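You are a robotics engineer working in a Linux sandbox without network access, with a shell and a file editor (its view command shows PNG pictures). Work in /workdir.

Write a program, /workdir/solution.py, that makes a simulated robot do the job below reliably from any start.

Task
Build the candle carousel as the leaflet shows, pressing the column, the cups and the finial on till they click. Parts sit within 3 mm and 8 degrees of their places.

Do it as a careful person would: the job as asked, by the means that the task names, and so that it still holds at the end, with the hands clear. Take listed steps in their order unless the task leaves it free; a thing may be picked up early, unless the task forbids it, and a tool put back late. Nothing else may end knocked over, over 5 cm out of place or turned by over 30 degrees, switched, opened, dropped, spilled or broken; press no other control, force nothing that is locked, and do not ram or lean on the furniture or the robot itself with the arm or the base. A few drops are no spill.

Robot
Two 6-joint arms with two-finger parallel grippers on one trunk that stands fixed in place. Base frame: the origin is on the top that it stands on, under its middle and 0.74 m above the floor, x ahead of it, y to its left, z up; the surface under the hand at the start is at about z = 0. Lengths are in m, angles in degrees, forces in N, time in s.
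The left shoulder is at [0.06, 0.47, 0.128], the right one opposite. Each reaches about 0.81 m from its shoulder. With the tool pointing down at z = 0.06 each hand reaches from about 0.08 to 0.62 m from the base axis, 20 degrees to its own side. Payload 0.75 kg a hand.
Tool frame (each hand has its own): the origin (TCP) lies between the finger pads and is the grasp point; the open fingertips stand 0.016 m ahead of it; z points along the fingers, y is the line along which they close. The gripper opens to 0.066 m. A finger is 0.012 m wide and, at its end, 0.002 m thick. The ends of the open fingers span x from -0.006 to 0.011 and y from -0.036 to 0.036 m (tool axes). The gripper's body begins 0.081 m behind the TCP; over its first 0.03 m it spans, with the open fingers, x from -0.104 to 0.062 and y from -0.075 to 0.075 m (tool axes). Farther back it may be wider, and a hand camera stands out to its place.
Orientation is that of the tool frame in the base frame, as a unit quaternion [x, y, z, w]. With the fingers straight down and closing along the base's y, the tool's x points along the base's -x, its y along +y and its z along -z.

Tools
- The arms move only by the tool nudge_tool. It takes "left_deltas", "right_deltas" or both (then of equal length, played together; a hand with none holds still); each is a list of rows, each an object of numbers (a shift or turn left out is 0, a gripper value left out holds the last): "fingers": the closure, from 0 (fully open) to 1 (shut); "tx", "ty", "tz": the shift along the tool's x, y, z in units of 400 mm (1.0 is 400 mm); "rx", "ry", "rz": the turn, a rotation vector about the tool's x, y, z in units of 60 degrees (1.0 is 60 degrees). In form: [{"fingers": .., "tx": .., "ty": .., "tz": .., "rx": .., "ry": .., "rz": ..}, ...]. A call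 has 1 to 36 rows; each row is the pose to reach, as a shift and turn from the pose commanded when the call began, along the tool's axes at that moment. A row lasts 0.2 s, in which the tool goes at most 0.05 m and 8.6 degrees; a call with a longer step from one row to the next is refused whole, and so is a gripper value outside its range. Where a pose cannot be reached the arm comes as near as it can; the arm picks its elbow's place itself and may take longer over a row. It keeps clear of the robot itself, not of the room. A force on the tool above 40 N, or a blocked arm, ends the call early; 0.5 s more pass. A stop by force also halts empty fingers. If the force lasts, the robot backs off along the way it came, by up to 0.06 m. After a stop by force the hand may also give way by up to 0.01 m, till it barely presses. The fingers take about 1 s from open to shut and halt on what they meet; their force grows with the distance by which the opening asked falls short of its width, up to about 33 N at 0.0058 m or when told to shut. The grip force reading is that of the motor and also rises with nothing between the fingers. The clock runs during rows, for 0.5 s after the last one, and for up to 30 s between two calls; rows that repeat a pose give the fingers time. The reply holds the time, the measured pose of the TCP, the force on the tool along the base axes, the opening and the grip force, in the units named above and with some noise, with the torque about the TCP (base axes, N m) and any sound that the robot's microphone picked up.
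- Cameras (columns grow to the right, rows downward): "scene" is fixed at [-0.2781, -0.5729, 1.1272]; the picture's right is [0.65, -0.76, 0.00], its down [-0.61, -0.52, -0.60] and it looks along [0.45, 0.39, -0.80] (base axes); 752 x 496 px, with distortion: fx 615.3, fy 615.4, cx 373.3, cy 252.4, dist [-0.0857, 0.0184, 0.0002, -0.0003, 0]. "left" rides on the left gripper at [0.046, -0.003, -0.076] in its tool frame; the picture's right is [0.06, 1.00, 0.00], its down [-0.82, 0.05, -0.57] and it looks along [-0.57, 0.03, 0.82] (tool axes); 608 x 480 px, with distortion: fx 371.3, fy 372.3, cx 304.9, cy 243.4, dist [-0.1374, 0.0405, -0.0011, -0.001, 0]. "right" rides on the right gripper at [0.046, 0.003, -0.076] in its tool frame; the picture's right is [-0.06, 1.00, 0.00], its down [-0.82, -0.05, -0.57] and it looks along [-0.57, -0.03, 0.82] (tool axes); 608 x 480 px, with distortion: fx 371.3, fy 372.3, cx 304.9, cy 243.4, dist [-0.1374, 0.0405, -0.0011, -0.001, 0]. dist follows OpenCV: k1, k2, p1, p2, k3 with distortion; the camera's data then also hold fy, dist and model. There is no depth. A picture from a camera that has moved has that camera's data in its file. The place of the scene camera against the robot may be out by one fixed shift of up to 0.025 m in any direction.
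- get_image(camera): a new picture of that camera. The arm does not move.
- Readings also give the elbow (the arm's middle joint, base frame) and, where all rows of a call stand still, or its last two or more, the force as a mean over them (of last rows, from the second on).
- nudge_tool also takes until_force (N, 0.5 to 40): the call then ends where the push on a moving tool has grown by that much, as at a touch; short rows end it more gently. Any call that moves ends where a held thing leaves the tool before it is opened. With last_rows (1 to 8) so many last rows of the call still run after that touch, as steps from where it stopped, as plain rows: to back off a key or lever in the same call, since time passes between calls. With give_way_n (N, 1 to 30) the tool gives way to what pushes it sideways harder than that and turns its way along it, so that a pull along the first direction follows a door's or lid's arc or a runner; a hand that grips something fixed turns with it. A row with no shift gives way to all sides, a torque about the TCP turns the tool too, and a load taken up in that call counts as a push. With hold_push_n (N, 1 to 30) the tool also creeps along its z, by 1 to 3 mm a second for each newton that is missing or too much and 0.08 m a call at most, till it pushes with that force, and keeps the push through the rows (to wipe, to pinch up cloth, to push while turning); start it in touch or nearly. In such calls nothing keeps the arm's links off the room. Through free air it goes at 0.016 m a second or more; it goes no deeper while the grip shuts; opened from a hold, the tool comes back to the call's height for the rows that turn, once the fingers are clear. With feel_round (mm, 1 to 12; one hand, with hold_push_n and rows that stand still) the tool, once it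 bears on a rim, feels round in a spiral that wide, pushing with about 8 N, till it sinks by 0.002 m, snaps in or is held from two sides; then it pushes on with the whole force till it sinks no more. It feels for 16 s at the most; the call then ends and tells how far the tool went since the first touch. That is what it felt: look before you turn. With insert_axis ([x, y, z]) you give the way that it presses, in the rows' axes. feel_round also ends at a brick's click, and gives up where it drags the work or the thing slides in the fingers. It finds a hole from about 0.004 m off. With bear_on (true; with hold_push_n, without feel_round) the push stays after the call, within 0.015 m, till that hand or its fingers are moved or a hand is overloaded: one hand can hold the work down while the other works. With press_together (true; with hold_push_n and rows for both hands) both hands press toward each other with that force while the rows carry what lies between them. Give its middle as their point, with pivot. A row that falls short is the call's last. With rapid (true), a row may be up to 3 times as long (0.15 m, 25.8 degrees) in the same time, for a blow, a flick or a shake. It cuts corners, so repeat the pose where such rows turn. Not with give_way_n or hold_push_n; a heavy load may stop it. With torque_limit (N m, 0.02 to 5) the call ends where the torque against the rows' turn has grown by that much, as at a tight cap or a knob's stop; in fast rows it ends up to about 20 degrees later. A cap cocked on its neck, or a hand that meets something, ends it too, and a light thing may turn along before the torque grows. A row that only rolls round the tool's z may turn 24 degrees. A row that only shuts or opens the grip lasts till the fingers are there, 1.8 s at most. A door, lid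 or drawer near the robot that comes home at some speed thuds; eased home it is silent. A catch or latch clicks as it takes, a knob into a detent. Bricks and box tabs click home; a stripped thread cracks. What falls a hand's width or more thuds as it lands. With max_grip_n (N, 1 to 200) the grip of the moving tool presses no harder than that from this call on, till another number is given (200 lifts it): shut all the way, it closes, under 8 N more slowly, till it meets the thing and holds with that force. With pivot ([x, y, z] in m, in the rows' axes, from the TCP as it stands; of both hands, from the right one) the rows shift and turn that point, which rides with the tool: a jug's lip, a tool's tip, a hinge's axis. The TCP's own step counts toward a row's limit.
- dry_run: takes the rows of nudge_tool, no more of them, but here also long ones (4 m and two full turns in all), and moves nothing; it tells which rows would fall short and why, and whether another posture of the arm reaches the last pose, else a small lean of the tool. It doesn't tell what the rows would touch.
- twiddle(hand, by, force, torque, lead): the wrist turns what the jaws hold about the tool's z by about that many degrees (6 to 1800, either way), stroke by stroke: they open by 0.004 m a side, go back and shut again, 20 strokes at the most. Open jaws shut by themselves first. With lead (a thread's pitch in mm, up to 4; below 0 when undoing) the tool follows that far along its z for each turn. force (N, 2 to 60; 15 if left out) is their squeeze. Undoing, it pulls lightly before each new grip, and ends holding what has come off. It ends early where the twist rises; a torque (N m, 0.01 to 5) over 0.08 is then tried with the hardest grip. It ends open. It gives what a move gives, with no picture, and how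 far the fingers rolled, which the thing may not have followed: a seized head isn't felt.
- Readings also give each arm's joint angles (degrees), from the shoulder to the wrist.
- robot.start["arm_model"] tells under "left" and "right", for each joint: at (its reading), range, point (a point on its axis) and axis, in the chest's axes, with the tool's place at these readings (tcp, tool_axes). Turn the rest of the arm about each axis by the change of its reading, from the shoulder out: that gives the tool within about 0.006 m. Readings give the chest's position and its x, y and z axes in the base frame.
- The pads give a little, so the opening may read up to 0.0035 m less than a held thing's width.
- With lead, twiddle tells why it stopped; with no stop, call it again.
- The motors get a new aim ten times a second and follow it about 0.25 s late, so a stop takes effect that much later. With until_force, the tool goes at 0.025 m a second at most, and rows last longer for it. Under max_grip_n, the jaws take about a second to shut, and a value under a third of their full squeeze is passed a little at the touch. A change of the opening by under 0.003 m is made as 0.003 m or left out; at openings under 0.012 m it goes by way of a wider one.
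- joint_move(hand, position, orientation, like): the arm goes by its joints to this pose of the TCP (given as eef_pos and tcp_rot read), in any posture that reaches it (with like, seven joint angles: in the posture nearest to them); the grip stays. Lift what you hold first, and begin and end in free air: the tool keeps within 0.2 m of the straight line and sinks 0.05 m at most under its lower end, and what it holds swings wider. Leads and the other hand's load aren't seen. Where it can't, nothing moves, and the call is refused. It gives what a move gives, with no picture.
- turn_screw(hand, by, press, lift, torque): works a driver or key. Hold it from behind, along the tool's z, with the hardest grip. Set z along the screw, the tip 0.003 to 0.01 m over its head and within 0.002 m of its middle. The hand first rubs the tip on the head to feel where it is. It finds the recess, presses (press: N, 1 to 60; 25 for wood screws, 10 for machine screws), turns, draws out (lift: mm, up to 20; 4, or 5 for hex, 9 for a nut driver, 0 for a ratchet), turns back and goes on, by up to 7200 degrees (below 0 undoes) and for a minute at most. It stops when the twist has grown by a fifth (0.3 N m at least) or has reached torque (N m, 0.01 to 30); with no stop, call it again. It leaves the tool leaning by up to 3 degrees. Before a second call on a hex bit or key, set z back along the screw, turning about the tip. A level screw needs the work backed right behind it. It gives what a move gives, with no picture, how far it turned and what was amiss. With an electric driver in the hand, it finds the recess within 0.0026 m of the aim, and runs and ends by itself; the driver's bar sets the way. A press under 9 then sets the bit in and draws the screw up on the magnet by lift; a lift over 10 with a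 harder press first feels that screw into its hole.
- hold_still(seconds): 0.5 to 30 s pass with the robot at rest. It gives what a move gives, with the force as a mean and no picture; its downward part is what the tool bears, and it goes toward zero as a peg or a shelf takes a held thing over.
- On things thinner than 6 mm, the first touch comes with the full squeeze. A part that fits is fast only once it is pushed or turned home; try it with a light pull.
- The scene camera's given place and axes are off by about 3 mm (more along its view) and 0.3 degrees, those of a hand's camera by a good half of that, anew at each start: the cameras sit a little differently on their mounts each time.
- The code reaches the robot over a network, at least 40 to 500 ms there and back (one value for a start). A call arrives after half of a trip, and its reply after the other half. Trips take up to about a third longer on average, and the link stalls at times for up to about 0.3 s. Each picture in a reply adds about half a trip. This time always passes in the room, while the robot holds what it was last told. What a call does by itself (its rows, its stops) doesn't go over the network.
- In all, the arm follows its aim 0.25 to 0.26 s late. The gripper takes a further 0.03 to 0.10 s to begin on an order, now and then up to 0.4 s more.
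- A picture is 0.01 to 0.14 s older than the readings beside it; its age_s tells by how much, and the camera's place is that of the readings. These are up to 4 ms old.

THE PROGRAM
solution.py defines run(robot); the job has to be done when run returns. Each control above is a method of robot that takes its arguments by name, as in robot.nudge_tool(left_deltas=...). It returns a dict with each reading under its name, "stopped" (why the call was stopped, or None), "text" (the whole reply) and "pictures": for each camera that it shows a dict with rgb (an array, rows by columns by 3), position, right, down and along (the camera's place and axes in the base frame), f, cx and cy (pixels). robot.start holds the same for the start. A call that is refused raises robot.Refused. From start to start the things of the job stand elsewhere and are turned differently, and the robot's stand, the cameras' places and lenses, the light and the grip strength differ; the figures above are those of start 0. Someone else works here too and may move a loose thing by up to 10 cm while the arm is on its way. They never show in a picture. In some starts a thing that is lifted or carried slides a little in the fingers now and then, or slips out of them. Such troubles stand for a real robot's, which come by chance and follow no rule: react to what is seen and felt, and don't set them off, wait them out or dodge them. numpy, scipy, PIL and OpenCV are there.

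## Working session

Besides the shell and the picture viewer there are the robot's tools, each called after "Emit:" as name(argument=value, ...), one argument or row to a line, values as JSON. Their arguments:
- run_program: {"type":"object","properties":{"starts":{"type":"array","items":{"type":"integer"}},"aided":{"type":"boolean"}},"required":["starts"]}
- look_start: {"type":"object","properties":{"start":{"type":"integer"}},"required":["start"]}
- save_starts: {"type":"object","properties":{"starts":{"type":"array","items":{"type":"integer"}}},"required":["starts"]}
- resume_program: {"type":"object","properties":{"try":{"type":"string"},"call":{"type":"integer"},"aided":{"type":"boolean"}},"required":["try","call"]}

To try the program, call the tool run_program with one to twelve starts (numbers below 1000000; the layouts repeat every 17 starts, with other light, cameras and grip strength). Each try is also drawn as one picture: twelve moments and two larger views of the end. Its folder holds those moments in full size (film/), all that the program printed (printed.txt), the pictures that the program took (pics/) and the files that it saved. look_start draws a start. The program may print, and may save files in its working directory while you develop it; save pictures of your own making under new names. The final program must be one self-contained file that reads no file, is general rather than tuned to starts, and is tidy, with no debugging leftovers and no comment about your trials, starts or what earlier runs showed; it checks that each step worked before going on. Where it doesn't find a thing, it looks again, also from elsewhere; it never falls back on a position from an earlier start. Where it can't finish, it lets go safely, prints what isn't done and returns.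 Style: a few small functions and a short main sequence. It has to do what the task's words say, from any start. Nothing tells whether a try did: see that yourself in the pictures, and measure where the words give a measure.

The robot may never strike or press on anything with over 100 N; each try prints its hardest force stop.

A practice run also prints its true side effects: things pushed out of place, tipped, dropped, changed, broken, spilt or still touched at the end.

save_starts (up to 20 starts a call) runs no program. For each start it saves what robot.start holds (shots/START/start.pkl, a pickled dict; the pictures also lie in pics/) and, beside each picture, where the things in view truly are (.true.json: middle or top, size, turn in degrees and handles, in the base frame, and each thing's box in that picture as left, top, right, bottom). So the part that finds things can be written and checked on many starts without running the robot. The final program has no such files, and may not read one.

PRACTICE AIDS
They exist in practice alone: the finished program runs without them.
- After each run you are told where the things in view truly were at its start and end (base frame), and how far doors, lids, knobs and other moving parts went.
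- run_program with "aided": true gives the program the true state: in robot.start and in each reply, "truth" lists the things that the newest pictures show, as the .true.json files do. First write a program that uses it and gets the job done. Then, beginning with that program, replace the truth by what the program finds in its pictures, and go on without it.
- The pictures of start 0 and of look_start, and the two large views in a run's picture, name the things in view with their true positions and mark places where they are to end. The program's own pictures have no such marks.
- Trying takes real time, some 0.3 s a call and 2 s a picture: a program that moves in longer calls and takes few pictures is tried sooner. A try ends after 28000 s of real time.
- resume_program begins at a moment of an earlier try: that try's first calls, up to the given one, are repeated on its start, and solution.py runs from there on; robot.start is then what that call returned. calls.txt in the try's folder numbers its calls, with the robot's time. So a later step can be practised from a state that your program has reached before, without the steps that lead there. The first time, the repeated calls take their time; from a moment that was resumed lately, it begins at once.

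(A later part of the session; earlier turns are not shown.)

Emit:
run_program(
  starts=[374,375,376,379,380,381,382,383,385,386,388,389],
)

```text
start 374: the program ran to its end; ended at 1590 s after 997 calls; force stops 0; side effects: none; picture: runs/027_start374/film.png
truly, at the start (base frame, m): star base middle [0.337, -0.042, 0.03], turned -90.0 degrees; carousel candle middle [0.303, 0.321, 0.059], turned -90.0 degrees; carousel candle middle [0.303, 0.277, 0.059], turned -90.0 degrees; carousel candle middle [0.303, 0.233, 0.059], turned -90.0 degrees; carousel candle middle [0.303, 0.189, 0.059], turned -90.0 degrees; carousel candle middle [0.303, 0.145, 0.059], turned -90.0 degrees; fan hub middle [0.468, -0.177, 0.033], turned -90.0 degrees; fan vane middle [0.443, 0.32, 0.041], turned 0.0 degrees; fan vane middle [0.443, 0.258, 0.041], turned 0.0 degrees; fan vane middle [0.443, 0.196, 0.041], turned 0.0 degrees; fan vane middle [0.443, -0.28, 0.041], turned 0.0 degrees; fan vane middle [0.443, -0.342, 0.041], turned 0.0 degrees; fan vane middle [0.443, -0.404, 0.041], turned 0.0 degrees; centre column middle [0.394, 0.115, 0.027], turned -168.0 degrees; candle cup middle [0.166, -0.192, 0.015], turned 157.0 degrees; candle cup middle [0.371, -0.212, 0.027], turned 55.0 degrees
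truly, at the end (base frame, m): star base middle [0.337, -0.042, 0.03], turned -90.0 degrees; carousel candle middle [0.412, -0.042, 0.086], turned -39.0 degrees; carousel candle middle [0.26, 0.008, 0.086], turned -173.0 degrees; carousel candle middle [0.353, 0.038, 0.086], turned -70.0 degrees; carousel candle middle [0.26, -0.091, 0.086], turned -136.0 degrees; carousel candle middle [0.354, -0.121, 0.087], turned -95.0 degrees; fan hub middle [0.328, -0.042, 0.207], turned -95.0 degrees; fan vane middle [0.392, -0.012, 0.206], turned 25.0 degrees; fan vane middle [0.333, 0.029, 0.206], turned 85.0 degrees; fan vane middle [0.322, -0.113, 0.205], turned -95.0 degrees; fan vane middle [0.386, -0.083, 0.206], turned -35.0 degrees; fan vane middle [0.263, -0.073, 0.205], turned -155.0 degrees; fan vane middle [0.269, -0.002, 0.206], turned 145.0 degrees; centre column middle [0.328, -0.042, 0.124], turned 43.0 degrees; candle cup middle [0.353, 0.038, 0.049], turned 129.0 degrees; candle cup middle [0.26, 0.007, 0.049], turned 162.0 degrees
The carousel is built.

start 375: the program ran to its end; ended at 1576 s after 1088 calls; force stops 0; side effects: none; picture: runs/027_start375/film.png
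truly, at the start (base frame, m): star base middle [0.337, 0.008, 0.03], turned -90.0 degrees; carousel candle middle [0.303, 0.371, 0.059], turned -90.0 degrees; carousel candle middle [0.303, 0.327, 0.059], turned -90.0 degrees; carousel candle middle [0.303, 0.283, 0.059], turned -90.0 degrees; carousel candle middle [0.303, 0.239, 0.059], turned -90.0 degrees; carousel candle middle [0.303, 0.195, 0.059], turned -90.0 degrees; fan hub middle [0.468, -0.127, 0.033], turned -90.0 degrees; fan vane middle [0.443, 0.37, 0.041], turned 0.0 degrees; fan vane middle [0.443, 0.308, 0.041], turned 0.0 degrees; fan vane middle [0.443, 0.246, 0.041], turned 0.0 degrees; fan vane middle [0.443, -0.23, 0.041], turned 0.0 degrees; fan vane middle [0.443, -0.292, 0.041], turned 0.0 degrees; fan vane middle [0.443, -0.354, 0.041], turned 0.0 degrees; centre column middle [0.43, 0.163, 0.027], turned -169.0 degrees; candle cup middle [0.176, -0.21, 0.015], turned 82.0 degrees; candle cup middle [0.34, -0.145, 0.027], turned -49.0 degrees
truly, at the end (base frame, m): star base middle [0.337, 0.008, 0.03], turned -90.0 degrees; carousel candle middle [0.259, -0.042, 0.086], turned -174.0 degrees; carousel candle middle [0.259, 0.058, 0.086], turned -57.0 degrees; carousel candle middle [0.354, 0.088, 0.087], turned -139.0 degrees; carousel candle middle [0.411, 0.008, 0.086], turned -131.0 degrees; carousel candle middle [0.353, -0.073, 0.086], turned -22.0 degrees; fan hub middle [0.327, 0.008, 0.207], turned 146.0 degrees; fan vane middle [0.263, -0.024, 0.203], turned -154.0 degrees; fan vane middle [0.332, 0.079, 0.206], turned 86.0 degrees; fan vane middle [0.386, -0.032, 0.208], turned -34.0 degrees; fan vane middle [0.268, 0.047, 0.203], turned 146.0 degrees; fan vane middle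 [0.323, -0.063, 0.205], turned -94.0 degrees; fan vane middle [0.391, 0.039, 0.209], turned 26.0 degrees; centre column middle [0.327, 0.008, 0.124], turned 39.0 degrees; candle cup middle [0.354, 0.088, 0.049], turned 45.0 degrees; candle cup middle [0.26, 0.057, 0.049], turned -90.0 degrees
The carousel is built.

start 376: the program ran to its end; ended at 1478 s after 1041 calls; force stops 0; side effects: none; picture: runs/027_start376/film.png
truly, at the start (base frame, m): star base middle [0.337, -0.042, 0.03], turned -90.0 degrees; carousel candle middle [0.303, 0.321, 0.059], turned -90.0 degrees; carousel candle middle [0.303, 0.277, 0.059], turned -90.0 degrees; carousel candle middle [0.303, 0.233, 0.059], turned -90.0 degrees; carousel candle middle [0.303, 0.189, 0.059], turned -90.0 degrees; carousel candle middle [0.303, 0.145, 0.059], turned -90.0 degrees; fan hub middle [0.468, -0.177, 0.033], turned -90.0 degrees; fan vane middle [0.443, 0.32, 0.041], turned 0.0 degrees; fan vane middle [0.443, 0.258, 0.041], turned 0.0 degrees; fan vane middle [0.443, 0.196, 0.041], turned 0.0 degrees; fan vane middle [0.443, -0.28, 0.041], turned 0.0 degrees; fan vane middle [0.443, -0.342, 0.041], turned 0.0 degrees; fan vane middle [0.443, -0.404, 0.041], turned 0.0 degrees; centre column middle [0.481, 0.14, 0.027], turned 65.0 degrees; candle cup middle [0.346, -0.205, 0.027], turned -139.0 degrees; candle cup middle [0.19, -0.185, 0.015], turned 67.0 degrees
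truly, at the end (base frame, m): star base middle [0.337, -0.042, 0.03], turned -90.0 degrees; carousel candle middle [0.412, -0.042, 0.086], turned -37.0 degrees; carousel candle middle [0.26, -0.091, 0.087], turned 164.0 degrees; carousel candle middle [0.26, 0.007, 0.086], turned -171.0 degrees; carousel candle middle [0.354, -0.12, 0.087], turned -125.0 degrees; fan hub middle [0.328, -0.042, 0.207], turned -155.0 degrees; fan vane middle [0.393, -0.013, 0.206], turned 25.0 degrees; fan vane middle [0.335, 0.028, 0.209], turned 85.0 degrees; fan vane middle [0.322, -0.113, 0.202], turned -95.0 degrees; fan vane middle [0.386, -0.083, 0.203], turned -35.0 degrees; fan vane middle [0.27, -0.001, 0.208], turned 145.0 degrees; fan vane middle [0.263, -0.072, 0.205], turned -155.0 degrees; centre column middle [0.328, -0.042, 0.124], turned 48.0 degrees; candle cup middle [0.26, -0.091, 0.049], turned 70.0 degrees; candle cup middle [0.354, -0.122, 0.049], turned 160.0 degrees; candle cup middle [0.354, 0.038, 0.049], turned 116.0 degrees
Setback: the right arm fell short: stopped in row 7 (right hand): the held thing left the tool; the commanded pose is now the measured one
The carousel is built.

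start 379: the program ran to its end; ended at 1548 s after 1121 calls; force stops 0; side effects: none; picture: runs/027_start379/film.png
truly, at the start (base frame, m): star base middle [0.337, 0.008, 0.03], turned -90.0 degrees; carousel candle middle [0.303, 0.371, 0.059], turned -90.0 degrees; carousel candle middle [0.303, 0.327, 0.059], turned -90.0 degrees; carousel candle middle [0.303, 0.283, 0.059], turned -90.0 degrees; carousel candle middle [0.303, 0.239, 0.059], turned -90.0 degrees; carousel candle middle [0.303, 0.195, 0.059], turned -90.0 degrees; fan hub middle [0.468, -0.127, 0.033], turned -90.0 degrees; fan vane middle [0.443, 0.37, 0.041], turned 0.0 degrees; fan vane middle [0.443, 0.308, 0.04], turned 0.0 degrees; fan vane middle [0.443, 0.246, 0.041], turned 0.0 degrees; fan vane middle [0.443, -0.23, 0.041], turned 0.0 degrees; fan vane middle [0.443, -0.292, 0.041], turned 0.0 degrees; fan vane middle [0.443, -0.354, 0.041], turned 0.0 degrees; centre column middle [0.512, -0.049, 0.024], turned 16.0 degrees; candle cup middle [0.326, -0.16, 0.027], turned -152.0 degrees; candle cup middle [0.315, -0.235, 0.027], turned 52.0 degrees
truly, at the end (base frame, m): star base middle [0.336, 0.007, 0.03], turned -90.0 degrees; carousel candle middle [0.411, 0.008, 0.087], turned 17.0 degrees; carousel candle middle [0.258, 0.056, 0.087], turned -33.0 degrees; carousel candle middle [0.352, 0.087, 0.087], turned 16.0 degrees; carousel candle middle [0.259, -0.043, 0.087], turned -116.0 degrees; carousel candle middle [0.353, -0.073, 0.087], turned -148.0 degrees; fan hub middle [0.327, 0.008, 0.207], turned -92.0 degrees; fan vane middle [0.264, -0.025, 0.208], turned -152.0 degrees; fan vane middle [0.39, 0.041, 0.203], turned 28.0 degrees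; fan vane middle [0.267, 0.046, 0.205], turned 148.0 degrees; fan vane middle [0.33, 0.079, 0.202], turned 88.0 degrees; fan vane middle [0.324, -0.063, 0.209], turned -92.0 degrees; fan vane middle [0.388, -0.03, 0.207], turned -32.0 degrees; centre column middle [0.327, 0.007, 0.124], turned -135.0 degrees; candle cup middle [0.259, 0.056, 0.049], turned -20.0 degrees; candle cup middle [0.352, 0.087, 0.049], turned 105.0 degrees
Setback: a cup is not where it was
The carousel is built.

start 380: the program ran to its end; ended at 1937 s after 1260 calls; force stops 0; side effects: none; picture: runs/027_start380/film.png
truly, at the start (base frame, m): star base middle [0.337, 0.108, 0.03], turned -90.0 degrees; carousel candle middle [0.303, 0.471, 0.059], turned -90.0 degrees; carousel candle middle [0.303, 0.427, 0.059], turned -90.0 degrees; carousel candle middle [0.303, 0.383, 0.059], turned -90.0 degrees; carousel candle middle [0.303, 0.339, 0.059], turned -90.0 degrees; carousel candle middle [0.303, 0.295, 0.059], turned -90.0 degrees; fan hub middle [0.468, -0.027, 0.033], turned -90.0 degrees; fan vane middle [0.443, 0.47, 0.041], turned 0.0 degrees; fan vane middle [0.443, 0.408, 0.041], turned 0.0 degrees; fan vane middle [0.443, 0.346, 0.041], turned 0.0 degrees; fan vane middle [0.443, -0.13, 0.041], turned 0.0 degrees; fan vane middle [0.443, -0.192, 0.041], turned 0.0 degrees; fan vane middle [0.443, -0.254, 0.041], turned 0.0 degrees; centre column middle [0.494, 0.269, 0.027], turned 82.0 degrees; candle cup middle [0.187, -0.179, 0.018], turned 22.0 degrees; candle cup middle [0.323, -0.115, 0.027], turned -90.0 degrees
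truly, at the end (base frame, m): star base middle [0.34, 0.11, 0.03], turned -92.0 degrees; carousel candle middle [0.414, 0.107, 0.086], turned 154.0 degrees; carousel candle middle [0.261, 0.064, 0.086], turned 116.0 degrees; carousel candle middle [0.354, 0.03, 0.086], turned -4.0 degrees; carousel candle middle [0.266, 0.162, 0.087], turned 94.0 degrees; carousel candle middle [0.36, 0.19, 0.086], turned 11.0 degrees; fan hub middle [0.33, 0.11, 0.207], turned 33.0 degrees; fan vane middle [0.061, 0.044, 0.012], turned 97.0 degrees; fan vane middle [0.271, 0.071, 0.204], turned -147.0 degrees; fan vane middle [0.334, 0.039, 0.203], turned -87.0 degrees; fan vane middle [0.39, 0.149, 0.207], turned 33.0 degrees; fan vane middle [0.394, 0.078, 0.205], turned -27.0 degrees; fan vane middle [0.327, 0.181, 0.208], turned 93.0 degrees; centre column middle [0.331, 0.11, 0.124], turned 40.0 degrees; candle cup middle [0.414, 0.107, 0.049], turned -71.0 degrees; candle cup middle [0.354, 0.03, 0.049], turned 178.0 degrees
Setback: a cup is not where it was
Setback: the left arm does not reach that far
Setback: a cup is not where it was
Setback: the left arm fell short: stopped in row 16 (left hand): the held thing left the tool; the commanded pose is now the measured one
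Setback: a vane is not where it was
Setback: no hand can bring a vane to its seat
Setback: no hand can bring a vane to its seat
Setback: no hand can bring a vane to its seat
Setback: no hand can bring a vane to its seat
Setback: no hand can bring a vane to its seat
Setback: no hand can bring a vane to its seat
Setback: no hand can bring a vane to its seat
Setback: no hand can bring a vane to its seat
Not fitted: vane, finial

start 381: the program ran to its end; ended at 1643 s after 1199 calls; force stops 1, the hardest at 42 N; side effects: none; picture: runs/027_start381/film.png
truly, at the start (base frame, m): star base middle [0.337, -0.042, 0.03], turned -90.0 degrees; carousel candle middle [0.303, 0.321, 0.059], turned -90.0 degrees; carousel candle middle [0.303, 0.277, 0.059], turned -90.0 degrees; carousel candle middle [0.303, 0.233, 0.059], turned -90.0 degrees; carousel candle middle [0.303, 0.189, 0.059], turned -90.0 degrees; carousel candle middle [0.303, 0.145, 0.059], turned -90.0 degrees; fan hub middle [0.468, -0.177, 0.033], turned -90.0 degrees; fan vane middle [0.443, 0.32, 0.041], turned 0.0 degrees; fan vane middle [0.443, 0.258, 0.041], turned 0.0 degrees; fan vane middle [0.443, 0.196, 0.041], turned 0.0 degrees; fan vane middle [0.443, -0.28, 0.041], turned 0.0 degrees; fan vane middle [0.443, -0.342, 0.041], turned 0.0 degrees; fan vane middle [0.443, -0.404, 0.041], turned 0.0 degrees; centre column middle [0.454, 0.118, 0.027], turned -135.0 degrees; candle cup middle [0.2, -0.271, 0.015], turned -52.0 degrees; candle cup middle [0.317, -0.21, 0.027], turned -4.0 degrees
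truly, at the end (base frame, m): star base middle [0.329, -0.032, 0.03], turned -85.0 degrees; carousel candle middle [0.339, 0.05, 0.086], turned 77.0 degrees; carousel candle middle [0.404, -0.025, 0.086], turned 5.0 degrees; carousel candle middle [0.248, 0.011, 0.087], turned 36.0 degrees; carousel candle middle [0.257, -0.087, 0.086], turned 2.0 degrees; carousel candle middle [0.354, -0.109, 0.086], turned -119.0 degrees; fan hub middle [0.32, -0.033, 0.207], turned -88.0 degrees; fan vane middle [0.381, 0.005, 0.206], turned 32.0 degrees; fan vane middle [0.257, 0.0, 0.208], turned 152.0 degrees; fan vane middle [0.323, -0.104, 0.202], turned -88.0 degrees; fan vane middle [0.318, 0.038, 0.209], turned 92.0 degrees; fan vane middle [0.383, -0.066, 0.203], turned -28.0 degrees; fan vane middle [0.26, -0.071, 0.205], turned -148.0 degrees; centre column middle [0.32, -0.032, 0.124], turned 49.0 degrees; candle cup middle [0.404, -0.025, 0.049], turned -94.0 degrees; candle cup middle [0.353, -0.11, 0.049], turned 151.0 degrees
Setback: a cup is not where it was
Setback: the right arm fell short: stopped in row 6 (right hand): the held thing left the tool; the commanded pose is now the measured one
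Setback: the right arm fell short: stopped in row 2 (right hand): the force on the tool passed its limit at 42 N (the readings are from after the stop); the commanded pose is now the measured one
The carousel is built.

start 382: the program ran to its end; ended at 1526 s after 1038 calls; force stops 0; side effects: none; picture: runs/027_start382/film.png
truly, at the start (base frame, m): star base middle [0.337, 0.008, 0.03], turned -90.0 degrees; carousel candle middle [0.303, 0.371, 0.059], turned -90.0 degrees; carousel candle middle [0.303, 0.327, 0.059], turned -90.0 degrees; carousel candle middle [0.303, 0.283, 0.059], turned -90.0 degrees; carousel candle middle [0.303, 0.239, 0.059], turned -90.0 degrees; carousel candle middle [0.303, 0.195, 0.059], turned -90.0 degrees; fan hub middle [0.468, -0.127, 0.033], turned -90.0 degrees; fan vane middle [0.443, 0.37, 0.041], turned 0.0 degrees; fan vane middle [0.443, 0.308, 0.041], turned 0.0 degrees; fan vane middle [0.443, 0.246, 0.041], turned 0.0 degrees; fan vane middle [0.443, -0.23, 0.041], turned 0.0 degrees; fan vane middle [0.443, -0.292, 0.041], turned 0.0 degrees; fan vane middle [0.443, -0.354, 0.041], turned 0.0 degrees; centre column middle [0.424, 0.183, 0.027], turned 164.0 degrees; candle cup middle [0.24, -0.261, 0.027], turned 166.0 degrees; candle cup middle [0.37, -0.148, 0.027], turned 65.0 degrees
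truly, at the end (base frame, m): star base middle [0.333, 0.009, 0.03], turned -92.0 degrees; carousel candle middle [0.256, -0.038, 0.087], turned 69.0 degrees; carousel candle middle [0.353, 0.087, 0.087], turned 69.0 degrees; carousel candle middle [0.257, 0.059, 0.086], turned -31.0 degrees; carousel candle middle [0.408, 0.006, 0.086], turned 160.0 degrees; carousel candle middle [0.348, -0.072, 0.086], turned -22.0 degrees; fan hub middle [0.324, 0.009, 0.207], turned -151.0 degrees; fan vane middle [0.261, -0.026, 0.202], turned -151.0 degrees; fan vane middle [0.385, -0.028, 0.208], turned -31.0 degrees; fan vane middle [0.326, 0.08, 0.207], turned 89.0 degrees; fan vane middle [0.322, -0.062, 0.205], turned -91.0 degrees; fan vane middle [0.263, 0.046, 0.203], turned 149.0 degrees; fan vane middle [0.386, 0.043, 0.209], turned 29.0 degrees; centre column middle [0.324, 0.009, 0.124], turned 36.0 degrees; candle cup middle [0.255, -0.039, 0.05], turned 87.0 degrees; candle cup middle [0.348, -0.072, 0.049], turned 60.0 degrees
The carousel is built.

start 383: the program ran to its end; ended at 1588 s after 1082 calls; force stops 0; side effects: none; picture: runs/027_start383/film.png
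truly, at the start (base frame, m): star base middle [0.337, 0.008, 0.03], turned -90.0 degrees; carousel candle middle [0.303, 0.371, 0.059], turned -90.0 degrees; carousel candle middle [0.303, 0.327, 0.059], turned -90.0 degrees; carousel candle middle [0.303, 0.283, 0.059], turned -90.0 degrees; carousel candle middle [0.303, 0.239, 0.059], turned -90.0 degrees; carousel candle middle [0.303, 0.195, 0.059], turned -90.0 degrees; fan hub middle [0.468, -0.127, 0.033], turned -90.0 degrees; fan vane middle [0.443, 0.37, 0.041], turned 0.0 degrees; fan vane middle [0.443, 0.308, 0.04], turned 0.0 degrees; fan vane middle [0.443, 0.246, 0.041], turned 0.0 degrees; fan vane middle [0.443, -0.23, 0.041], turned 0.0 degrees; fan vane middle [0.443, -0.292, 0.041], turned 0.0 degrees; fan vane middle [0.443, -0.354, 0.041], turned 0.0 degrees; centre column middle [0.392, 0.185, 0.026], turned 61.0 degrees; candle cup middle [0.188, -0.258, 0.015], turned -130.0 degrees; candle cup middle [0.323, -0.215, 0.027], turned -90.0 degrees
truly, at the end (base frame, m): star base middle [0.337, 0.008, 0.03], turned -90.0 degrees; carousel candle middle [0.411, 0.008, 0.086], turned 36.0 degrees; carousel candle middle [0.26, -0.042, 0.087], turned 36.0 degrees; carousel candle middle [0.354, 0.087, 0.087], turned 56.0 degrees; carousel candle middle [0.26, 0.057, 0.086], turned -159.0 degrees; carousel candle middle [0.354, -0.073, 0.086], turned -7.0 degrees; fan hub middle [0.328, 0.008, 0.207], turned -36.0 degrees; fan vane middle [0.393, 0.037, 0.204], turned 24.0 degrees; fan vane middle [0.27, 0.049, 0.207], turned 144.0 degrees; fan vane middle [0.321, -0.063, 0.206], turned -96.0 degrees; fan vane middle [0.385, -0.034, 0.204], turned -36.0 degrees; fan vane middle [0.263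, -0.021, 0.208], turned -156.0 degrees; fan vane middle [0.335, 0.079, 0.205], turned 84.0 degrees; centre column middle [0.328, 0.008, 0.124], turned 74.0 degrees; candle cup middle [0.26, -0.042, 0.049], turned -37.0 degrees; candle cup middle [0.26, 0.057, 0.049], turned -165.0 degrees
Setback: the left arm fell short: stopped in row 5 (left hand): the held thing left the tool; the commanded pose is now the measured one
The carousel is built.

start 385: the program ran to its end; ended at 1691 s after 1231 calls; force stops 0; side effects: none; picture: runs/027_start385/film.png
truly, at the start (base frame, m): star base middle [0.337, 0.008, 0.03], turned -90.0 degrees; carousel candle middle [0.303, 0.371, 0.059], turned -90.0 degrees; carousel candle middle [0.303, 0.327, 0.059], turned -90.0 degrees; carousel candle middle [0.303, 0.283, 0.059], turned -90.0 degrees; carousel candle middle [0.303, 0.239, 0.059], turned -90.0 degrees; carousel candle middle [0.303, 0.195, 0.059], turned -90.0 degrees; fan hub middle [0.468, -0.127, 0.033], turned -90.0 degrees; fan vane middle [0.443, 0.37, 0.041], turned 0.0 degrees; fan vane middle [0.443, 0.308, 0.04], turned 0.0 degrees; fan vane middle [0.443, 0.246, 0.041], turned 0.0 degrees; fan vane middle [0.443, -0.23, 0.041], turned 0.0 degrees; fan vane middle [0.443, -0.292, 0.041], turned 0.0 degrees; fan vane middle [0.443, -0.354, 0.041], turned 0.0 degrees; centre column middle [0.4, 0.18, 0.026], turned 70.0 degrees; candle cup middle [0.294, -0.141, 0.027], turned 18.0 degrees; candle cup middle [0.323, -0.215, 0.027], turned -90.0 degrees
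truly, at the end (base frame, m): star base middle [0.335, 0.012, 0.03], turned -88.0 degrees; carousel candle middle [0.409, 0.015, 0.086], turned 46.0 degrees; carousel candle middle [0.26, -0.039, 0.087], turned 135.0 degrees; carousel candle middle [0.35, 0.093, 0.086], turned -155.0 degrees; carousel candle middle [0.257, 0.059, 0.086], turned -141.0 degrees; carousel candle middle [0.355, -0.065, 0.087], turned -21.0 degrees; fan hub middle [0.326, 0.012, 0.207], turned -148.0 degrees; fan vane middle [0.265, -0.026, 0.206], turned -148.0 degrees; fan vane middle [0.386, 0.05, 0.206], turned 32.0 degrees; fan vane middle [0.324, 0.083, 0.206], turned 92.0 degrees; fan vane middle [0.328, -0.059, 0.206], turned -88.0 degrees; fan vane middle [0.389, -0.022, 0.206], turned -28.0 degrees; fan vane middle [0.263, 0.046, 0.206], turned 152.0 degrees; centre column middle [0.326, 0.012, 0.124], turned 54.0 degrees; candle cup middle [0.259, -0.039, 0.049], turned 168.0 degrees; candle cup middle [0.256, 0.059, 0.049], turned -2.0 degrees
Setback: the cup does not go into its seat
The carousel is built.

start 386: the program ran to its end; ended at 1662 s after 1086 calls; force stops 0; side effects: none; picture: runs/027_start386/film.png
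truly, at the start (base frame, m): star base middle [0.337, 0.008, 0.03], turned -90.0 degrees; carousel candle middle [0.303, 0.371, 0.059], turned -90.0 degrees; carousel candle middle [0.303, 0.327, 0.059], turned -90.0 degrees; carousel candle middle [0.303, 0.283, 0.059], turned -90.0 degrees; carousel candle middle [0.303, 0.239, 0.059], turned -90.0 degrees; carousel candle middle [0.303, 0.195, 0.059], turned -90.0 degrees; fan hub middle [0.468, -0.127, 0.033], turned -90.0 degrees; fan vane middle [0.443, 0.37, 0.041], turned 0.0 degrees; fan vane middle [0.443, 0.308, 0.041], turned 0.0 degrees; fan vane middle [0.443, 0.246, 0.041], turned 0.0 degrees; fan vane middle [0.443, -0.23, 0.041], turned 0.0 degrees; fan vane middle [0.443, -0.292, 0.04], turned 0.0 degrees; fan vane middle [0.443, -0.354, 0.041], turned 0.0 degrees; centre column middle [0.484, 0.172, 0.027], turned -110.0 degrees; candle cup middle [0.2, -0.333, 0.018], turned -102.0 degrees; candle cup middle [0.32, -0.184, 0.027], turned 95.0 degrees
truly, at the end (base frame, m): star base middle [0.337, 0.008, 0.03], turned -90.0 degrees; carousel candle middle [0.26, -0.04, 0.087], turned -62.0 degrees; carousel candle middle [0.412, 0.008, 0.086], turned 50.0 degrees; carousel candle middle [0.354, 0.089, 0.087], turned -19.0 degrees; carousel candle middle [0.26, 0.057, 0.086], turned 170.0 degrees; carousel candle middle [0.355, -0.07, 0.087], turned -82.0 degrees; fan hub middle [0.328, 0.008, 0.207], turned -31.0 degrees; fan vane middle [0.475, 0.15, 0.025], turned -156.0 degrees; fan vane middle [0.266, -0.027, 0.205], turned -151.0 degrees; fan vane middle [0.39, 0.044, 0.206], turned 29.0 degrees; fan vane middle [0.389, -0.028, 0.208], turned -31.0 degrees; fan vane middle [0.267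, 0.045, 0.203], turned 149.0 degrees; fan vane middle [0.329, 0.08, 0.204], turned 89.0 degrees; centre column middle [0.328, 0.008, 0.124], turned 42.0 degrees; candle cup middle [0.412, 0.009, 0.049], turned 131.0 degrees; candle cup middle [0.354, -0.071, 0.049], turned -85.0 degrees
Setback: the star base is not where it was
Setback: a vane is not where it was
Setback: no hand can bring a vane to its seat
Setback: no hand can bring a vane to its seat
Setback: a vane is not where it was
Setback: no hand can bring a vane to its seat
Setback: no hand can bring a vane to its seat
Setback: no hand can bring a vane to its seat
Setback: no hand can bring a vane to its seat
Setback: no hand can bring a vane to its seat
Not fitted: vane, finial

start 388: the program ran to its end; ended at 1804 s after 1028 calls; force stops 0; side effects: none; picture: runs/027_start388/film.png
truly, at the start (base frame, m): star base middle [0.337, 0.008, 0.03], turned -90.0 degrees; carousel candle middle [0.303, 0.371, 0.059], turned -90.0 degrees; carousel candle middle [0.303, 0.327, 0.059], turned -90.0 degrees; carousel candle middle [0.303, 0.283, 0.059], turned -90.0 degrees; carousel candle middle [0.303, 0.239, 0.059], turned -90.0 degrees; carousel candle middle [0.303, 0.195, 0.059], turned -90.0 degrees; fan hub middle [0.468, -0.127, 0.033], turned -90.0 degrees; fan vane middle [0.443, 0.37, 0.041], turned 0.0 degrees; fan vane middle [0.443, 0.308, 0.04], turned 0.0 degrees; fan vane middle [0.443, 0.246, 0.041], turned 0.0 degrees; fan vane middle [0.443, -0.23, 0.041], turned 0.0 degrees; fan vane middle [0.443, -0.292, 0.041], turned 0.0 degrees; fan vane middle [0.443, -0.354, 0.041], turned 0.0 degrees; centre column middle [0.503, 0.054, 0.026], turned -12.0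 degrees; candle cup middle [0.2, -0.345, 0.015], turned 162.0 degrees; candle cup middle [0.342, -0.153, 0.027], turned -37.0 degrees
truly, at the end (base frame, m): star base middle [0.304, -0.013, 0.03], turned -89.0 degrees; carousel candle middle [0.228, -0.064, 0.086], turned 46.0 degrees; carousel candle middle [0.226, 0.034, 0.086], turned 16.0 degrees; carousel candle middle [0.319, 0.068, 0.087], turned 96.0 degrees; carousel candle middle [0.379, -0.011, 0.086], turned -153.0 degrees; carousel candle middle [0.323, -0.092, 0.087], turned -138.0 degrees; fan hub middle [0.295, -0.013, 0.207], turned -91.0 degrees; fan vane middle [0.234, 0.023, 0.207], turned 149.0 degrees; fan vane middle [0.296, 0.058, 0.207], turned 89.0 degrees; fan vane middle [0.356, -0.05, 0.205], turned -31.0 degrees; fan vane middle [0.294, -0.085, 0.205], turned -91.0 degrees; fan vane middle [0.233, -0.048, 0.206], turned -151.0 degrees; fan vane middle [0.357, 0.021, 0.206], turned 29.0 degrees; centre column middle [0.295, -0.013, 0.124], turned 33.0 degrees; candle cup middle [0.379, -0.011, 0.049], turned 98.0 degrees; candle cup middle [0.226, 0.035, 0.049], turned 106.0 degrees
Setback: the star base is not where it was
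The carousel is built.

start 389: the program ran to its end; ended at 1322 s after 941 calls; force stops 0; side effects: none; picture: runs/027_start389/film.png
truly, at the start (base frame, m): star base middle [0.333, 0.053, 0.03], turned -91.0 degrees; carousel candle middle [0.304, 0.416, 0.059], turned -91.0 degrees; carousel candle middle [0.303, 0.372, 0.059], turned -91.0 degrees; carousel candle middle [0.302, 0.328, 0.059], turned -91.0 degrees; carousel candle middle [0.302, 0.284, 0.059], turned -91.0 degrees; carousel candle middle [0.301, 0.24, 0.059], turned -91.0 degrees; fan hub middle [0.462, -0.084, 0.033], turned -91.0 degrees; fan vane middle [0.444, 0.413, 0.041], turned -1.0 degrees; fan vane middle [0.443, 0.351, 0.04], turned -1.0 degrees; fan vane middle [0.442, 0.289, 0.041], turned -1.0 degrees; fan vane middle [0.436, -0.187, 0.041], turned -1.0 degrees; fan vane middle [0.435, -0.249, 0.041], turned -1.0 degrees; fan vane middle [0.434, -0.311, 0.041], turned -1.0 degrees; centre column middle [0.44, 0.21, 0.027], turned -65.0 degrees; candle cup middle [0.238, -0.19, 0.027], turned 90.0 degrees; candle cup middle [0.329, -0.135, 0.027], turned -64.0 degrees
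truly, at the end (base frame, m): star base middle [0.333, 0.052, 0.03], turned -91.0 degrees; carousel candle middle [0.348, -0.028, 0.087], turned -139.0 degrees; carousel candle middle [0.407, 0.051, 0.086], turned 170.0 degrees; carousel candle middle [0.255, 0.005, 0.087], turned -74.0 degrees; carousel candle middle [0.35, 0.132, 0.086], turned 79.0 degrees; carousel candle middle [0.256, 0.102, 0.087], turned -96.0 degrees; fan hub middle [0.323, 0.053, 0.207], turned -90.0 degrees; fan vane middle [0.323, 0.124, 0.205], turned 90.0 degrees; fan vane middle [0.385, 0.017, 0.209], turned -30.0 degrees; fan vane middle [0.262, 0.017, 0.203], turned -150.0 degrees; fan vane middle [0.323, -0.019, 0.206], turned -90.0 degrees; fan vane middle [0.385, 0.088, 0.208], turned 30.0 degrees; fan vane middle [0.262, 0.088, 0.203], turned 150.0 degrees; centre column middle [0.324, 0.053, 0.124], turned 56.0 degrees; candle cup middle [0.256, 0.103, 0.049], turned 137.0 degrees; candle cup middle [0.348, -0.028, 0.049], turned 31.0 degrees
The carousel is built.
```

```bash
cd /workdir; ./st 027; grep -n "SETBACK" runs/027*/say.txt | sed 's/runs.027_start//; s/say.txt:[0-9]*://' | cut -c1-130; grep -h "PRESS" runs/027*/say.txt | cut -c1-50 | tr '\n' ';'
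```

```text
374 col + cup +++++ can +++-++ hub + van +++-+++ fin +
375 col + cup +++++ can ++++-+ hub + van ---+--+++++ fin +
376 col + cup +++++ can +++++ hub + van ++++++ fin +
379 col -+ cup ++-+++ can ++++--+ hub + van +-+-++--++ fin +
380 col + cup ++-----+++ can +-++++ hub + van +++++
381 col + cup +-+++---+ can +++++ hub + van ++++++ fin +
382 col + cup ++++--+ can +++-++ hub + van ++++++ fin +
383 col + cup ++-+-++ can +++++ hub + van ++++++ fin +
385 col + cup +-------++-++ can +-++++ hub + van ++++++ fin +
386 col + cup +++++ can +++++ hub + van +++++
388 col + cup +++++ can +++++ hub + van +-+++++ fin +
389 col + cup +++++ can +++++ hub + van ++++++ fin +
column 12 of 13 xy rms 1.6 z [0.7 1.8 2.5 3.4 3.4] F [ 9.  16.9 23.2]
cup 60 of 82 xy rms 1.4 z [-5.9 -2.4  0.   1.1  1.7] F [12.1 17.1 34.5]
candle 60 of 67 xy rms 1.3 z [-2.1 -1.4 -0.2  0.9  3. ] F [ 2.8  8.8 15.3]
hub 12 of 12 xy rms 0.9 z [-2.3 -1.8 -0.8  0.3  3.1] F [3.9 7.5 9.6]
vane 70 of 81 xy rms 1.5 z [-3.8 -3.3 -1.7 -0.2  1.3] F [ 1.7  6.6 11.4]
finial 10 of 10 xy rms 1.0 z [0.7 1.  1.9 2.2 2.5] F [6.  7.  8.6]
376/[643 938s] SETBACK the right arm fell short: stopped in row 7 (right hand): the held thing left the tool; the commanded pose i
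379/[342 538s] SETBACK a cup is not where it was
380/[218 374s] SETBACK a cup is not where it was
380/[409 610s] SETBACK the left arm does not reach that far
380/[456 694s] SETBACK a cup is not where it was
380/[1053 1494s] SETBACK the left arm fell short: stopped in row 16 (left hand): the held thing left the tool; the commanded pose 
380/[1097 1584s] SETBACK a vane is not where it was
380/[1179 1739s] SETBACK no hand can bring a vane to its seat
380/[1189 1763s] SETBACK no hand can bring a vane to its seat
380/[1199 1787s] SETBACK no hand can bring a vane to its seat
380/[1208 1811s] SETBACK no hand can bring a vane to its seat
380/[1219 1838s] SETBACK no hand can bring a vane to its seat
380/[1227 1857s] SETBACK no hand can bring a vane to its seat
380/[1239 1887s] SETBACK no hand can bring a vane to its seat
380/[1252 1918s] SETBACK no hand can bring a vane to its seat
381/[193 331s] SETBACK a cup is not where it was
381/[348 531s] SETBACK the right arm fell short: stopped in row 6 (right hand): the held thing left the tool; the commanded pose i
381/[527 761s] SETBACK the right arm fell short: stopped in row 2 (right hand): the force on the tool passed its limit at 42 N (th
383/[113 232s] SETBACK the left arm fell short: stopped in row 5 (left hand): the held thing left the tool; the commanded pose is 
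385/[419 611s] SETBACK the cup does not go into its seat
386/[506 757s] SETBACK the star base is not where it was
386/[904 1287s] SETBACK a vane is not where it was
386/[965 1386s] SETBACK no hand can bring a vane to its seat
386/[975 1415s] SETBACK no hand can bring a vane to its seat
386/[1016 1491s] SETBACK a vane is not where it was
386/[1038 1543s] SETBACK no hand can bring a vane to its seat
386/[1049 1568s] SETBACK no hand can bring a vane to its seat
386/[1059 1592s] SETBACK no hand can bring a vane to its seat
386/[1068 1616s] SETBACK no hand can bring a vane to its seat
386/[1079 1645s] SETBACK no hand can bring a vane to its seat
388/[150 361s] SETBACK the star base is not where it was
[954 1514s] PRESS right [-73] 0.028334939674628114;[1044 1496s] PRESS left [-73] 0.16754900435946013 ;[1002 1413s] PRESS right [-73] 0.02908805382382254;[1077 1474s] PRESS left [73] 0.07394938694874949 [;[1155 1572s] PRESS right [-73] 0.07357802967831117;[998 1458s] PRESS left [-73] 0.19247136087003466 [;[1043 1516s] PRESS left [73] 0.14319879399477803 [;[1191 1626s] PRESS left [-73] 0.07063028718091052 ;[989 1730s] PRESS right [-73] 0.010621462363119996;[902 1257s] PRESS left [73] 0.1528113145944992 [32;
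```

```bash
cd /workdir; ./sy 027_start386 895 1086 "  down|search|examine" | cut -c1-160; echo; ./sy 027_start380 1025 1200 "  down|search|examine" | cut -c1-160; grep -h search runs/027_start386/say.txt runs/027_start380/say.txt | grep "t[0-9]" | cut -c1-140 | tail -12
```

```text
899 end [0.5 0.5 0.6] 11 False
904 refit vane 0.37 0.99 [0.4 5 2] [365 188 29] t37@55 y-18
904 SETBACK a vane is not where it was
914 host star base 0.83 0.46 [1.4 -0.1 -2.9] [335 11 11] t0.1@-19 y0.3 1
914 host hub 0.69 0.69 [-1.6 1 3.1] [334 11 186] t2.3@45 y-54 1
923 MOVE vane left from [409 312 40] t2.7@-1 y0.1 to [310 -5.8 205] t0.5@161 y-144 True lean 30
928 refit vane 0.92 0.91 [-0 1.5 -0.4] [409 313 39] t3.4@-9 y0.5
931 refit vane 0.90 0.79 [-0.2 1.4 -1.6] [409 315 38] t2.1@22 y-1.1
935 grasp err [-0.1 0.1 -0.4] [-1.6, 0.7, -0.6] [36 22 94 -22 82 131]
938 hold vane 0.94 0.53 1 open 0.0107 [0.7 0.1 -1.2] [-0 -0.5 -0.5]
938 to [310 -5.8 205] t0.5@161 y-144 True
941 hold vane 0.90 0.53 1 open 0.0107 [0.3 0.4 -0.8] [-0.3 -0.2 -0.2]
941 host hub 0.64 0.23 [1.3 0.3 0.4] [336 11 186] t2.9@36 y-55 1
944 hold vane 0.90 0.53 1 open 0.0107 [0 0.4 -0.1] [-0.5 -0.1 -0.3]
944 host hub 0.65 0.12 [-0.8 0.2 0.5] [335 12 187] t2.8@41 y-55 1
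944 hover [0 0] [0.8 0.2 27] [65 16 64 -8.2 69 10]
960 end [-1.1 1.5 -3.4] 6.1 False
961 touch vane True [-0.3 -0.8]
965 host hub 0.72 0.39 [1.3 -1 -0.6] [336 11 186] t2.0@130 y-60 2
965 detour inf 101 4
965 SETBACK no hand can bring a vane to its seat
975 host star base 0.85 0.43 [0.2 -0.1 -0.1] [335 11 11] t0.1@-10 y0.4 1
975 host hub 0.77 0.69 [-1 0.1 0.2] [335 11 186] t2.2@143 y-60 1
975 detour inf 101 0
975 SETBACK no hand can bring a vane to its seat
983 host star base 0.77 0.56 [-0.2 0.5 1.7] [335 12 13] t0.1@135 y0.2 1
983 host hub 0.80 0.67 [0.5 -0.5 -1.3] [335 11 186] t2.0@142 y-60 1
983 detour 33 101 2
983 MOVE vane left from [365 195 18] t88@73 y-16 to [510 184 27] t38@-82 y-155 False lean 90
987 refit vane 0.93 0.99 [0.7 -0 0.4] [366 195 19] t89@74 y-16
990 refit vane 0.92 0.93 [0.1 0 -0.1] [366 195 18] t89@73 y-16
993 grasp err [0.4 -0.1 0.3] [0.0, 0.4, 0.4] [41 12 111 -5.9 46 118]
996 hold vane 0.91 0.72 1 open 0.011 [0.9 0.1 -1.5] [0.3 -0.3 -0.4]
996 to [510 184 27] t38@-82 y-155 False
1000 hold vane 0.88 0.73 1 open 0.0107 [-0.2 0 0.6] [0.3 -0.2 -0.3]
1011 end [-0.3 -0.5 -0.3] 1.8 False
1016 refit vane 0.18 1.00 [1.7 -2.4 1.3] [511 182 28] t38@-84 y-156
1016 SETBACK a vane is not where it was
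1030 host star base 0.88 0.40 [0.2 0.3 -0.3] [335 12 12] t0.1@103 y0.4 1
1030 host hub 0.72 0.68 [-0.4 -0 -0] [335 11 186] t1.5@133 y-60 1
1038 detour inf 101 0
1038 SETBACK no hand can bring a vane to its seat
1049 host star base 0.78 0.51 [0.2 -0.6 -0.2] [335 11 12] t0.1@76 y0.2 1
1049 host hub 0.79 0.68 [-0.1 0.4 0.3] [335 11 186] t2.2@140 y-60 1
1049 detour inf 101 0
1049 SETBACK no hand can bring a vane to its seat
1059 host star base 0.80 0.49 [-0.2 -0.3 -0.5] [335 11 12] t0.2@80 y0.5 1
1059 host hub 0.78 0.69 [-0.1 -0.2 0.2] [335 11 186] t2.4@138 y-60 1
1059 detour inf 101 0
1059 SETBACK no hand can bring a vane to its seat
1068 host star base 0.86 0.41 [0.2 0.8 0.4] [335 12 12] t0.2@90 y0.3 1
1068 host hub 0.79 0.68 [0.3 -0.5 -0.2] [335 11 186] t2.0@135 y-60 1
1068 detour inf 101 0
1068 SETBACK no hand can bring a vane to its seat
1079 host star base 0.83 0.59 [0.1 -0.3 0.7] [335 11 13] t0.2@97 y0.2 1
1079 host hub 0.81 0.68 [0.3 0.4 -0.2] [336 11 186] t1.9@131 y-60 1
1079 detour inf 101 0
1079 SETBACK no hand can bring a vane to its seat

1033 end [-0.1 0.6 -1.7] 7.5 False
1034 touch vane True [1.4 0.2]
1038 host hub 0.84 0.64 [0.2 0.5 -0.1] [331 110 186] t2.5@-67 y96 1
1038 MOVE vane left from [406 468 41] t3.6@14 y-0.4 to [301 106 205] t3.0@-122 y-174 True lean 15
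1042 refit vane 0.93 0.94 [0.5 -0.3 -1.1] [406 468 40] t3.1@-8 y-0.1
1045 refit vane 0.90 0.67 [0.2 0.2 -0.5] [406 468 40] t3.0@-7 y-0.1
1048 grasp err [-0.1 0.3 0.8] [-2.0, 1.1, 0.3] [8.5 9 111 -16 66 105]
1051 hold vane 0.77 0.62 1 open 0.0107 [0.1 0.2 0.8] [-0.4 -0.1 -0]
1051 to [301 106 205] t3.0@-122 y-174 True
1053 stopped in row 16 (left hand): the held thing left the tool
1053 SETBACK the left arm fell short: stopped in row 16 (left hand): the held thing left the tool
1066 host star base 0.84 0.48 [-0.5 -0.7 -1.7] [332 109 12] t0.1@94 y-2.3 1
1066 host hub 0.79 0.71 [0.8 0.4 1.3] [331 110 186] t2.2@-50 y95 1
1076 TURN 30 0.03736927654618347 left [350 84 203] t4.8@-52 y-54
1079 host hub 0.89 0.39 [-0.2 -0.4 -0.1] [331 109 186] t2.0@-56 y95 1
1090 host hub 0.81 0.42 [-0.6 -0.4 0.3] [331 109 186] t2.5@27 y124 1
1090 MOVE vane right from [411 -263 43] t10@14 y83 to [303 122 205] t2.3@93 y154 True lean 45
1094 refit vane 0.63 0.70 [2.5 -5.9 -0.6] [414 -268 42] t6.9@23 y84
1097 refit vane 0.55 0.88 [2.6 -0.6 -3.8] [416 -269 38] t3.7@4 y89
1097 SETBACK a vane is not where it was
1107 host star base 0.86 0.53 [-0.1 0.6 -0.9] [331 110 11] t0.1@136 y-2.3 1
1107 host hub 0.70 0.69 [0.1 0.5 1.1] [331 110 186] t2.6@32 y124 1
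1132 MOVE vane left from [405 406 41] t3.4@22 y-0.4 to [306 93 206] t0.1@-71 y-145 True lean 30
1138 refit vane 0.93 0.92 [-0.3 -0.3 -0.9] [405 406 40] t3.5@-6 y0.9
1141 refit vane 0.92 0.80 [0 -1.7 2.1] [405 404 42] t4.6@-12 y2.1
1150 grasp err [-0.9 0.1 -1.2] [0.0, -0.4, 1.3] [24 16 103 -25 79 124]
1153 hold vane 0.90 0.64 1 open 0.011 [-0.2 -0.5 1.1] [0.6 0.4 -0.7]
1153 to [306 93 206] t0.1@-71 y-145 True
1156 hold vane 0.84 0.66 1 open 0.0107 [0 -0.2 -0.5] [0.5 -0.1 -0.6]
1156 host hub 0.64 0.34 [0.1 -0.2 0.6] [331 110 187] t2.5@25 y124 1
1159 hold vane 0.85 0.80 1 open 0.0107 [2.5 0.6 3.9] [-1.3 1.5 -0.3]
1159 host hub 0.62 0.16 [-0.1 0.4 0.1] [331 110 187] t2.3@16 y125 1
1160 hover [0 0] [0.6 -0.8 24] [58 -4.1 92 -4.6 60 4.1]
1174 end [-0.2 0.7 -3.1] 8.6 False
1175 touch vane True [-0.1 0.7]
1179 host hub 0.77 0.47 [1.3 -0.7 -0.5] [332 109 187] t1.9@-101 y123 1
1179 detour inf 101 0
1179 SETBACK no hand can bring a vane to its seat
1189 host star base 0.87 0.49 [0.2 -0.6 0.2] [332 109 12] t0.1@115 y-2.3 1
1189 host hub 0.77 0.71 [-0.6 1.1 -1] [332 110 186] t2.0@-88 y123 1
1189 detour inf 101 0
1189 SETBACK no hand can bring a vane to its seat
1199 host star base 0.86 0.49 [-0.3 0.1 -0.3] [331 109 11] t0.1@135 y-2.3 1
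1199 host hub 0.74 0.68 [-0.3 -0.5 0.8] [331 109 186] t1.7@-102 y122 1
1199 detour inf 101 0
1199 SETBACK no hand can bring a vane to its seat
[919 1320s] search [0.4 0.2 0. ] 0 [] ['[365.6 196.1  18.4] t88.7@73 y-16.8']
[923 1330s] search [0.4 0.2 0. ] 3 [] ['[365.7 195.9  18.6] t88.9@73 y-16.7']
[1036 1541s] search [0.5 0.2 0. ] 0 [] ['[517.2 173.2  15.5] t89.3@-66 y-156.3']
[1038 1543s] search [0.5 0.2 0. ] 3 [] ['[516.8 173.7  19.3] t88.9@-66 y-156.3']
[233 408s] search [ 0.2 -0.   0. ] 3 [] ['[168.8  14.8   0.8] t0.4@40 y39.8']
[474 728s] search [ 0.2 -0.2  0. ] 0 [] ['[ 338.5 -208.7   12.2] t0.8@-165 y-164.8']
[1076 1547s] search [0.2 0.1 0. ] 3 [] ['[ 411.5 -263.    43.3] t10.7@14 y83.8']
[1132 1676s] search [0.2 0.  0. ] 0 [] ['[76.4  6.6 19.9] t100.8@-171 y99.6']
```

```bash
cd /workdir; ./sy 027_start386 800 905 "  down|search|examine" | cut -c1-160; cd src; python dr.py 027_start386 904f 987f 1016f 1036f 027_start380 1051f 1076f 1094f 1132f
```

```text
804 end [1 -1.7 -2.1] 7.7 False
805 touch vane True [0.8 -0.5]
809 host hub 0.70 0.62 [1.2 0.6 0.8] [335 11 186] t2.8@-157 y4.3 1
809 MOVE vane left from [409 250 39] t2.5@8 y-0.0 to [332 42 205] t3.2@152 y94 True lean 15
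815 refit vane 0.93 0.93 [0.3 -1 -0.7] [409 249 38] t2.6@12 y0.1
818 refit vane 0.91 0.93 [0.1 -0.2 -0.5] [409 249 38] t2.3@6 y0.2
822 grasp err [0.1 -1 0.1] [-0.7, 1.3, 1.5] [25 13 103 17 59 -72]
825 hold vane 0.95 0.72 1 open 0.0107 [0.5 0.1 -0.8] [-0.3 -0.3 0.5]
825 to [332 42 205] t3.2@152 y94 True
828 hold vane 0.80 0.71 1 open 0.0107 [0.2 0.1 -0.5] [-0.2 -0.1 0.6]
828 host hub 0.79 0.26 [1.7 0.3 -0.6] [336 12 186] t2.6@-156 y4.4 1
831 hold vane 0.89 0.71 1 open 0.0107 [0 0.2 0] [-0.2 0 0.6]
831 host hub 0.85 0.14 [-0.3 0.1 0.2] [336 12 186] t2.9@-156 y4.1 1
834 hover [0 0] [-0.1 -0.9 26] [62 26 45 -13 98 64]
849 end [-1.1 -0.8 -1.4] 6.4 False
850 touch vane True [-0.1 0.6]
854 host hub 0.82 0.40 [-0.3 -0.6 -0.2] [336 11 186] t2.5@108 y5.3 1
854 TURN -75 0.7845111190963515 left [307 25 203] t4.7@132 y155
857 host hub 0.85 0.63 [0.5 -0.5 0.3] [336 11 186] t2.6@102 y5.4 1
871 host hub 0.78 0.60 [-1 -0.5 -0.4] [335 10 185] t2.9@40 y-55 1
871 MOVE vane left from [409 374 40] t3.2@1 y0.0 to [338 -19 204] t2.6@-16 y-85 True lean 45
876 refit vane 0.91 0.88 [0.2 2.4 -1.5] [409 376 39] t3.0@24 y-0.1
879 refit vane 0.85 0.89 [-0.3 0.3 -0.1] [408 376 39] t2.6@31 y-1.0
883 grasp err [0.2 0.2 -0.6] [0.9, -0.8, -1.2] [34 22 100 -35 86 134]
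886 hold vane 0.93 0.55 1 open 0.0107 [0.9 0.2 -1.3] [-0.2 -1.3 -0.1]
886 to [364 183 27] t38@55 y-19 False
889 hold vane 0.91 0.57 1 open 0.0107 [0.4 0.5 2.1] [-0.9 -3.2 -0.2]
899 end [0.5 0.5 0.6] 11 False
904 refit vane 0.37 0.99 [0.4 5 2] [365 188 29] t37@55 y-18
904 SETBACK a vane is not where it was
```

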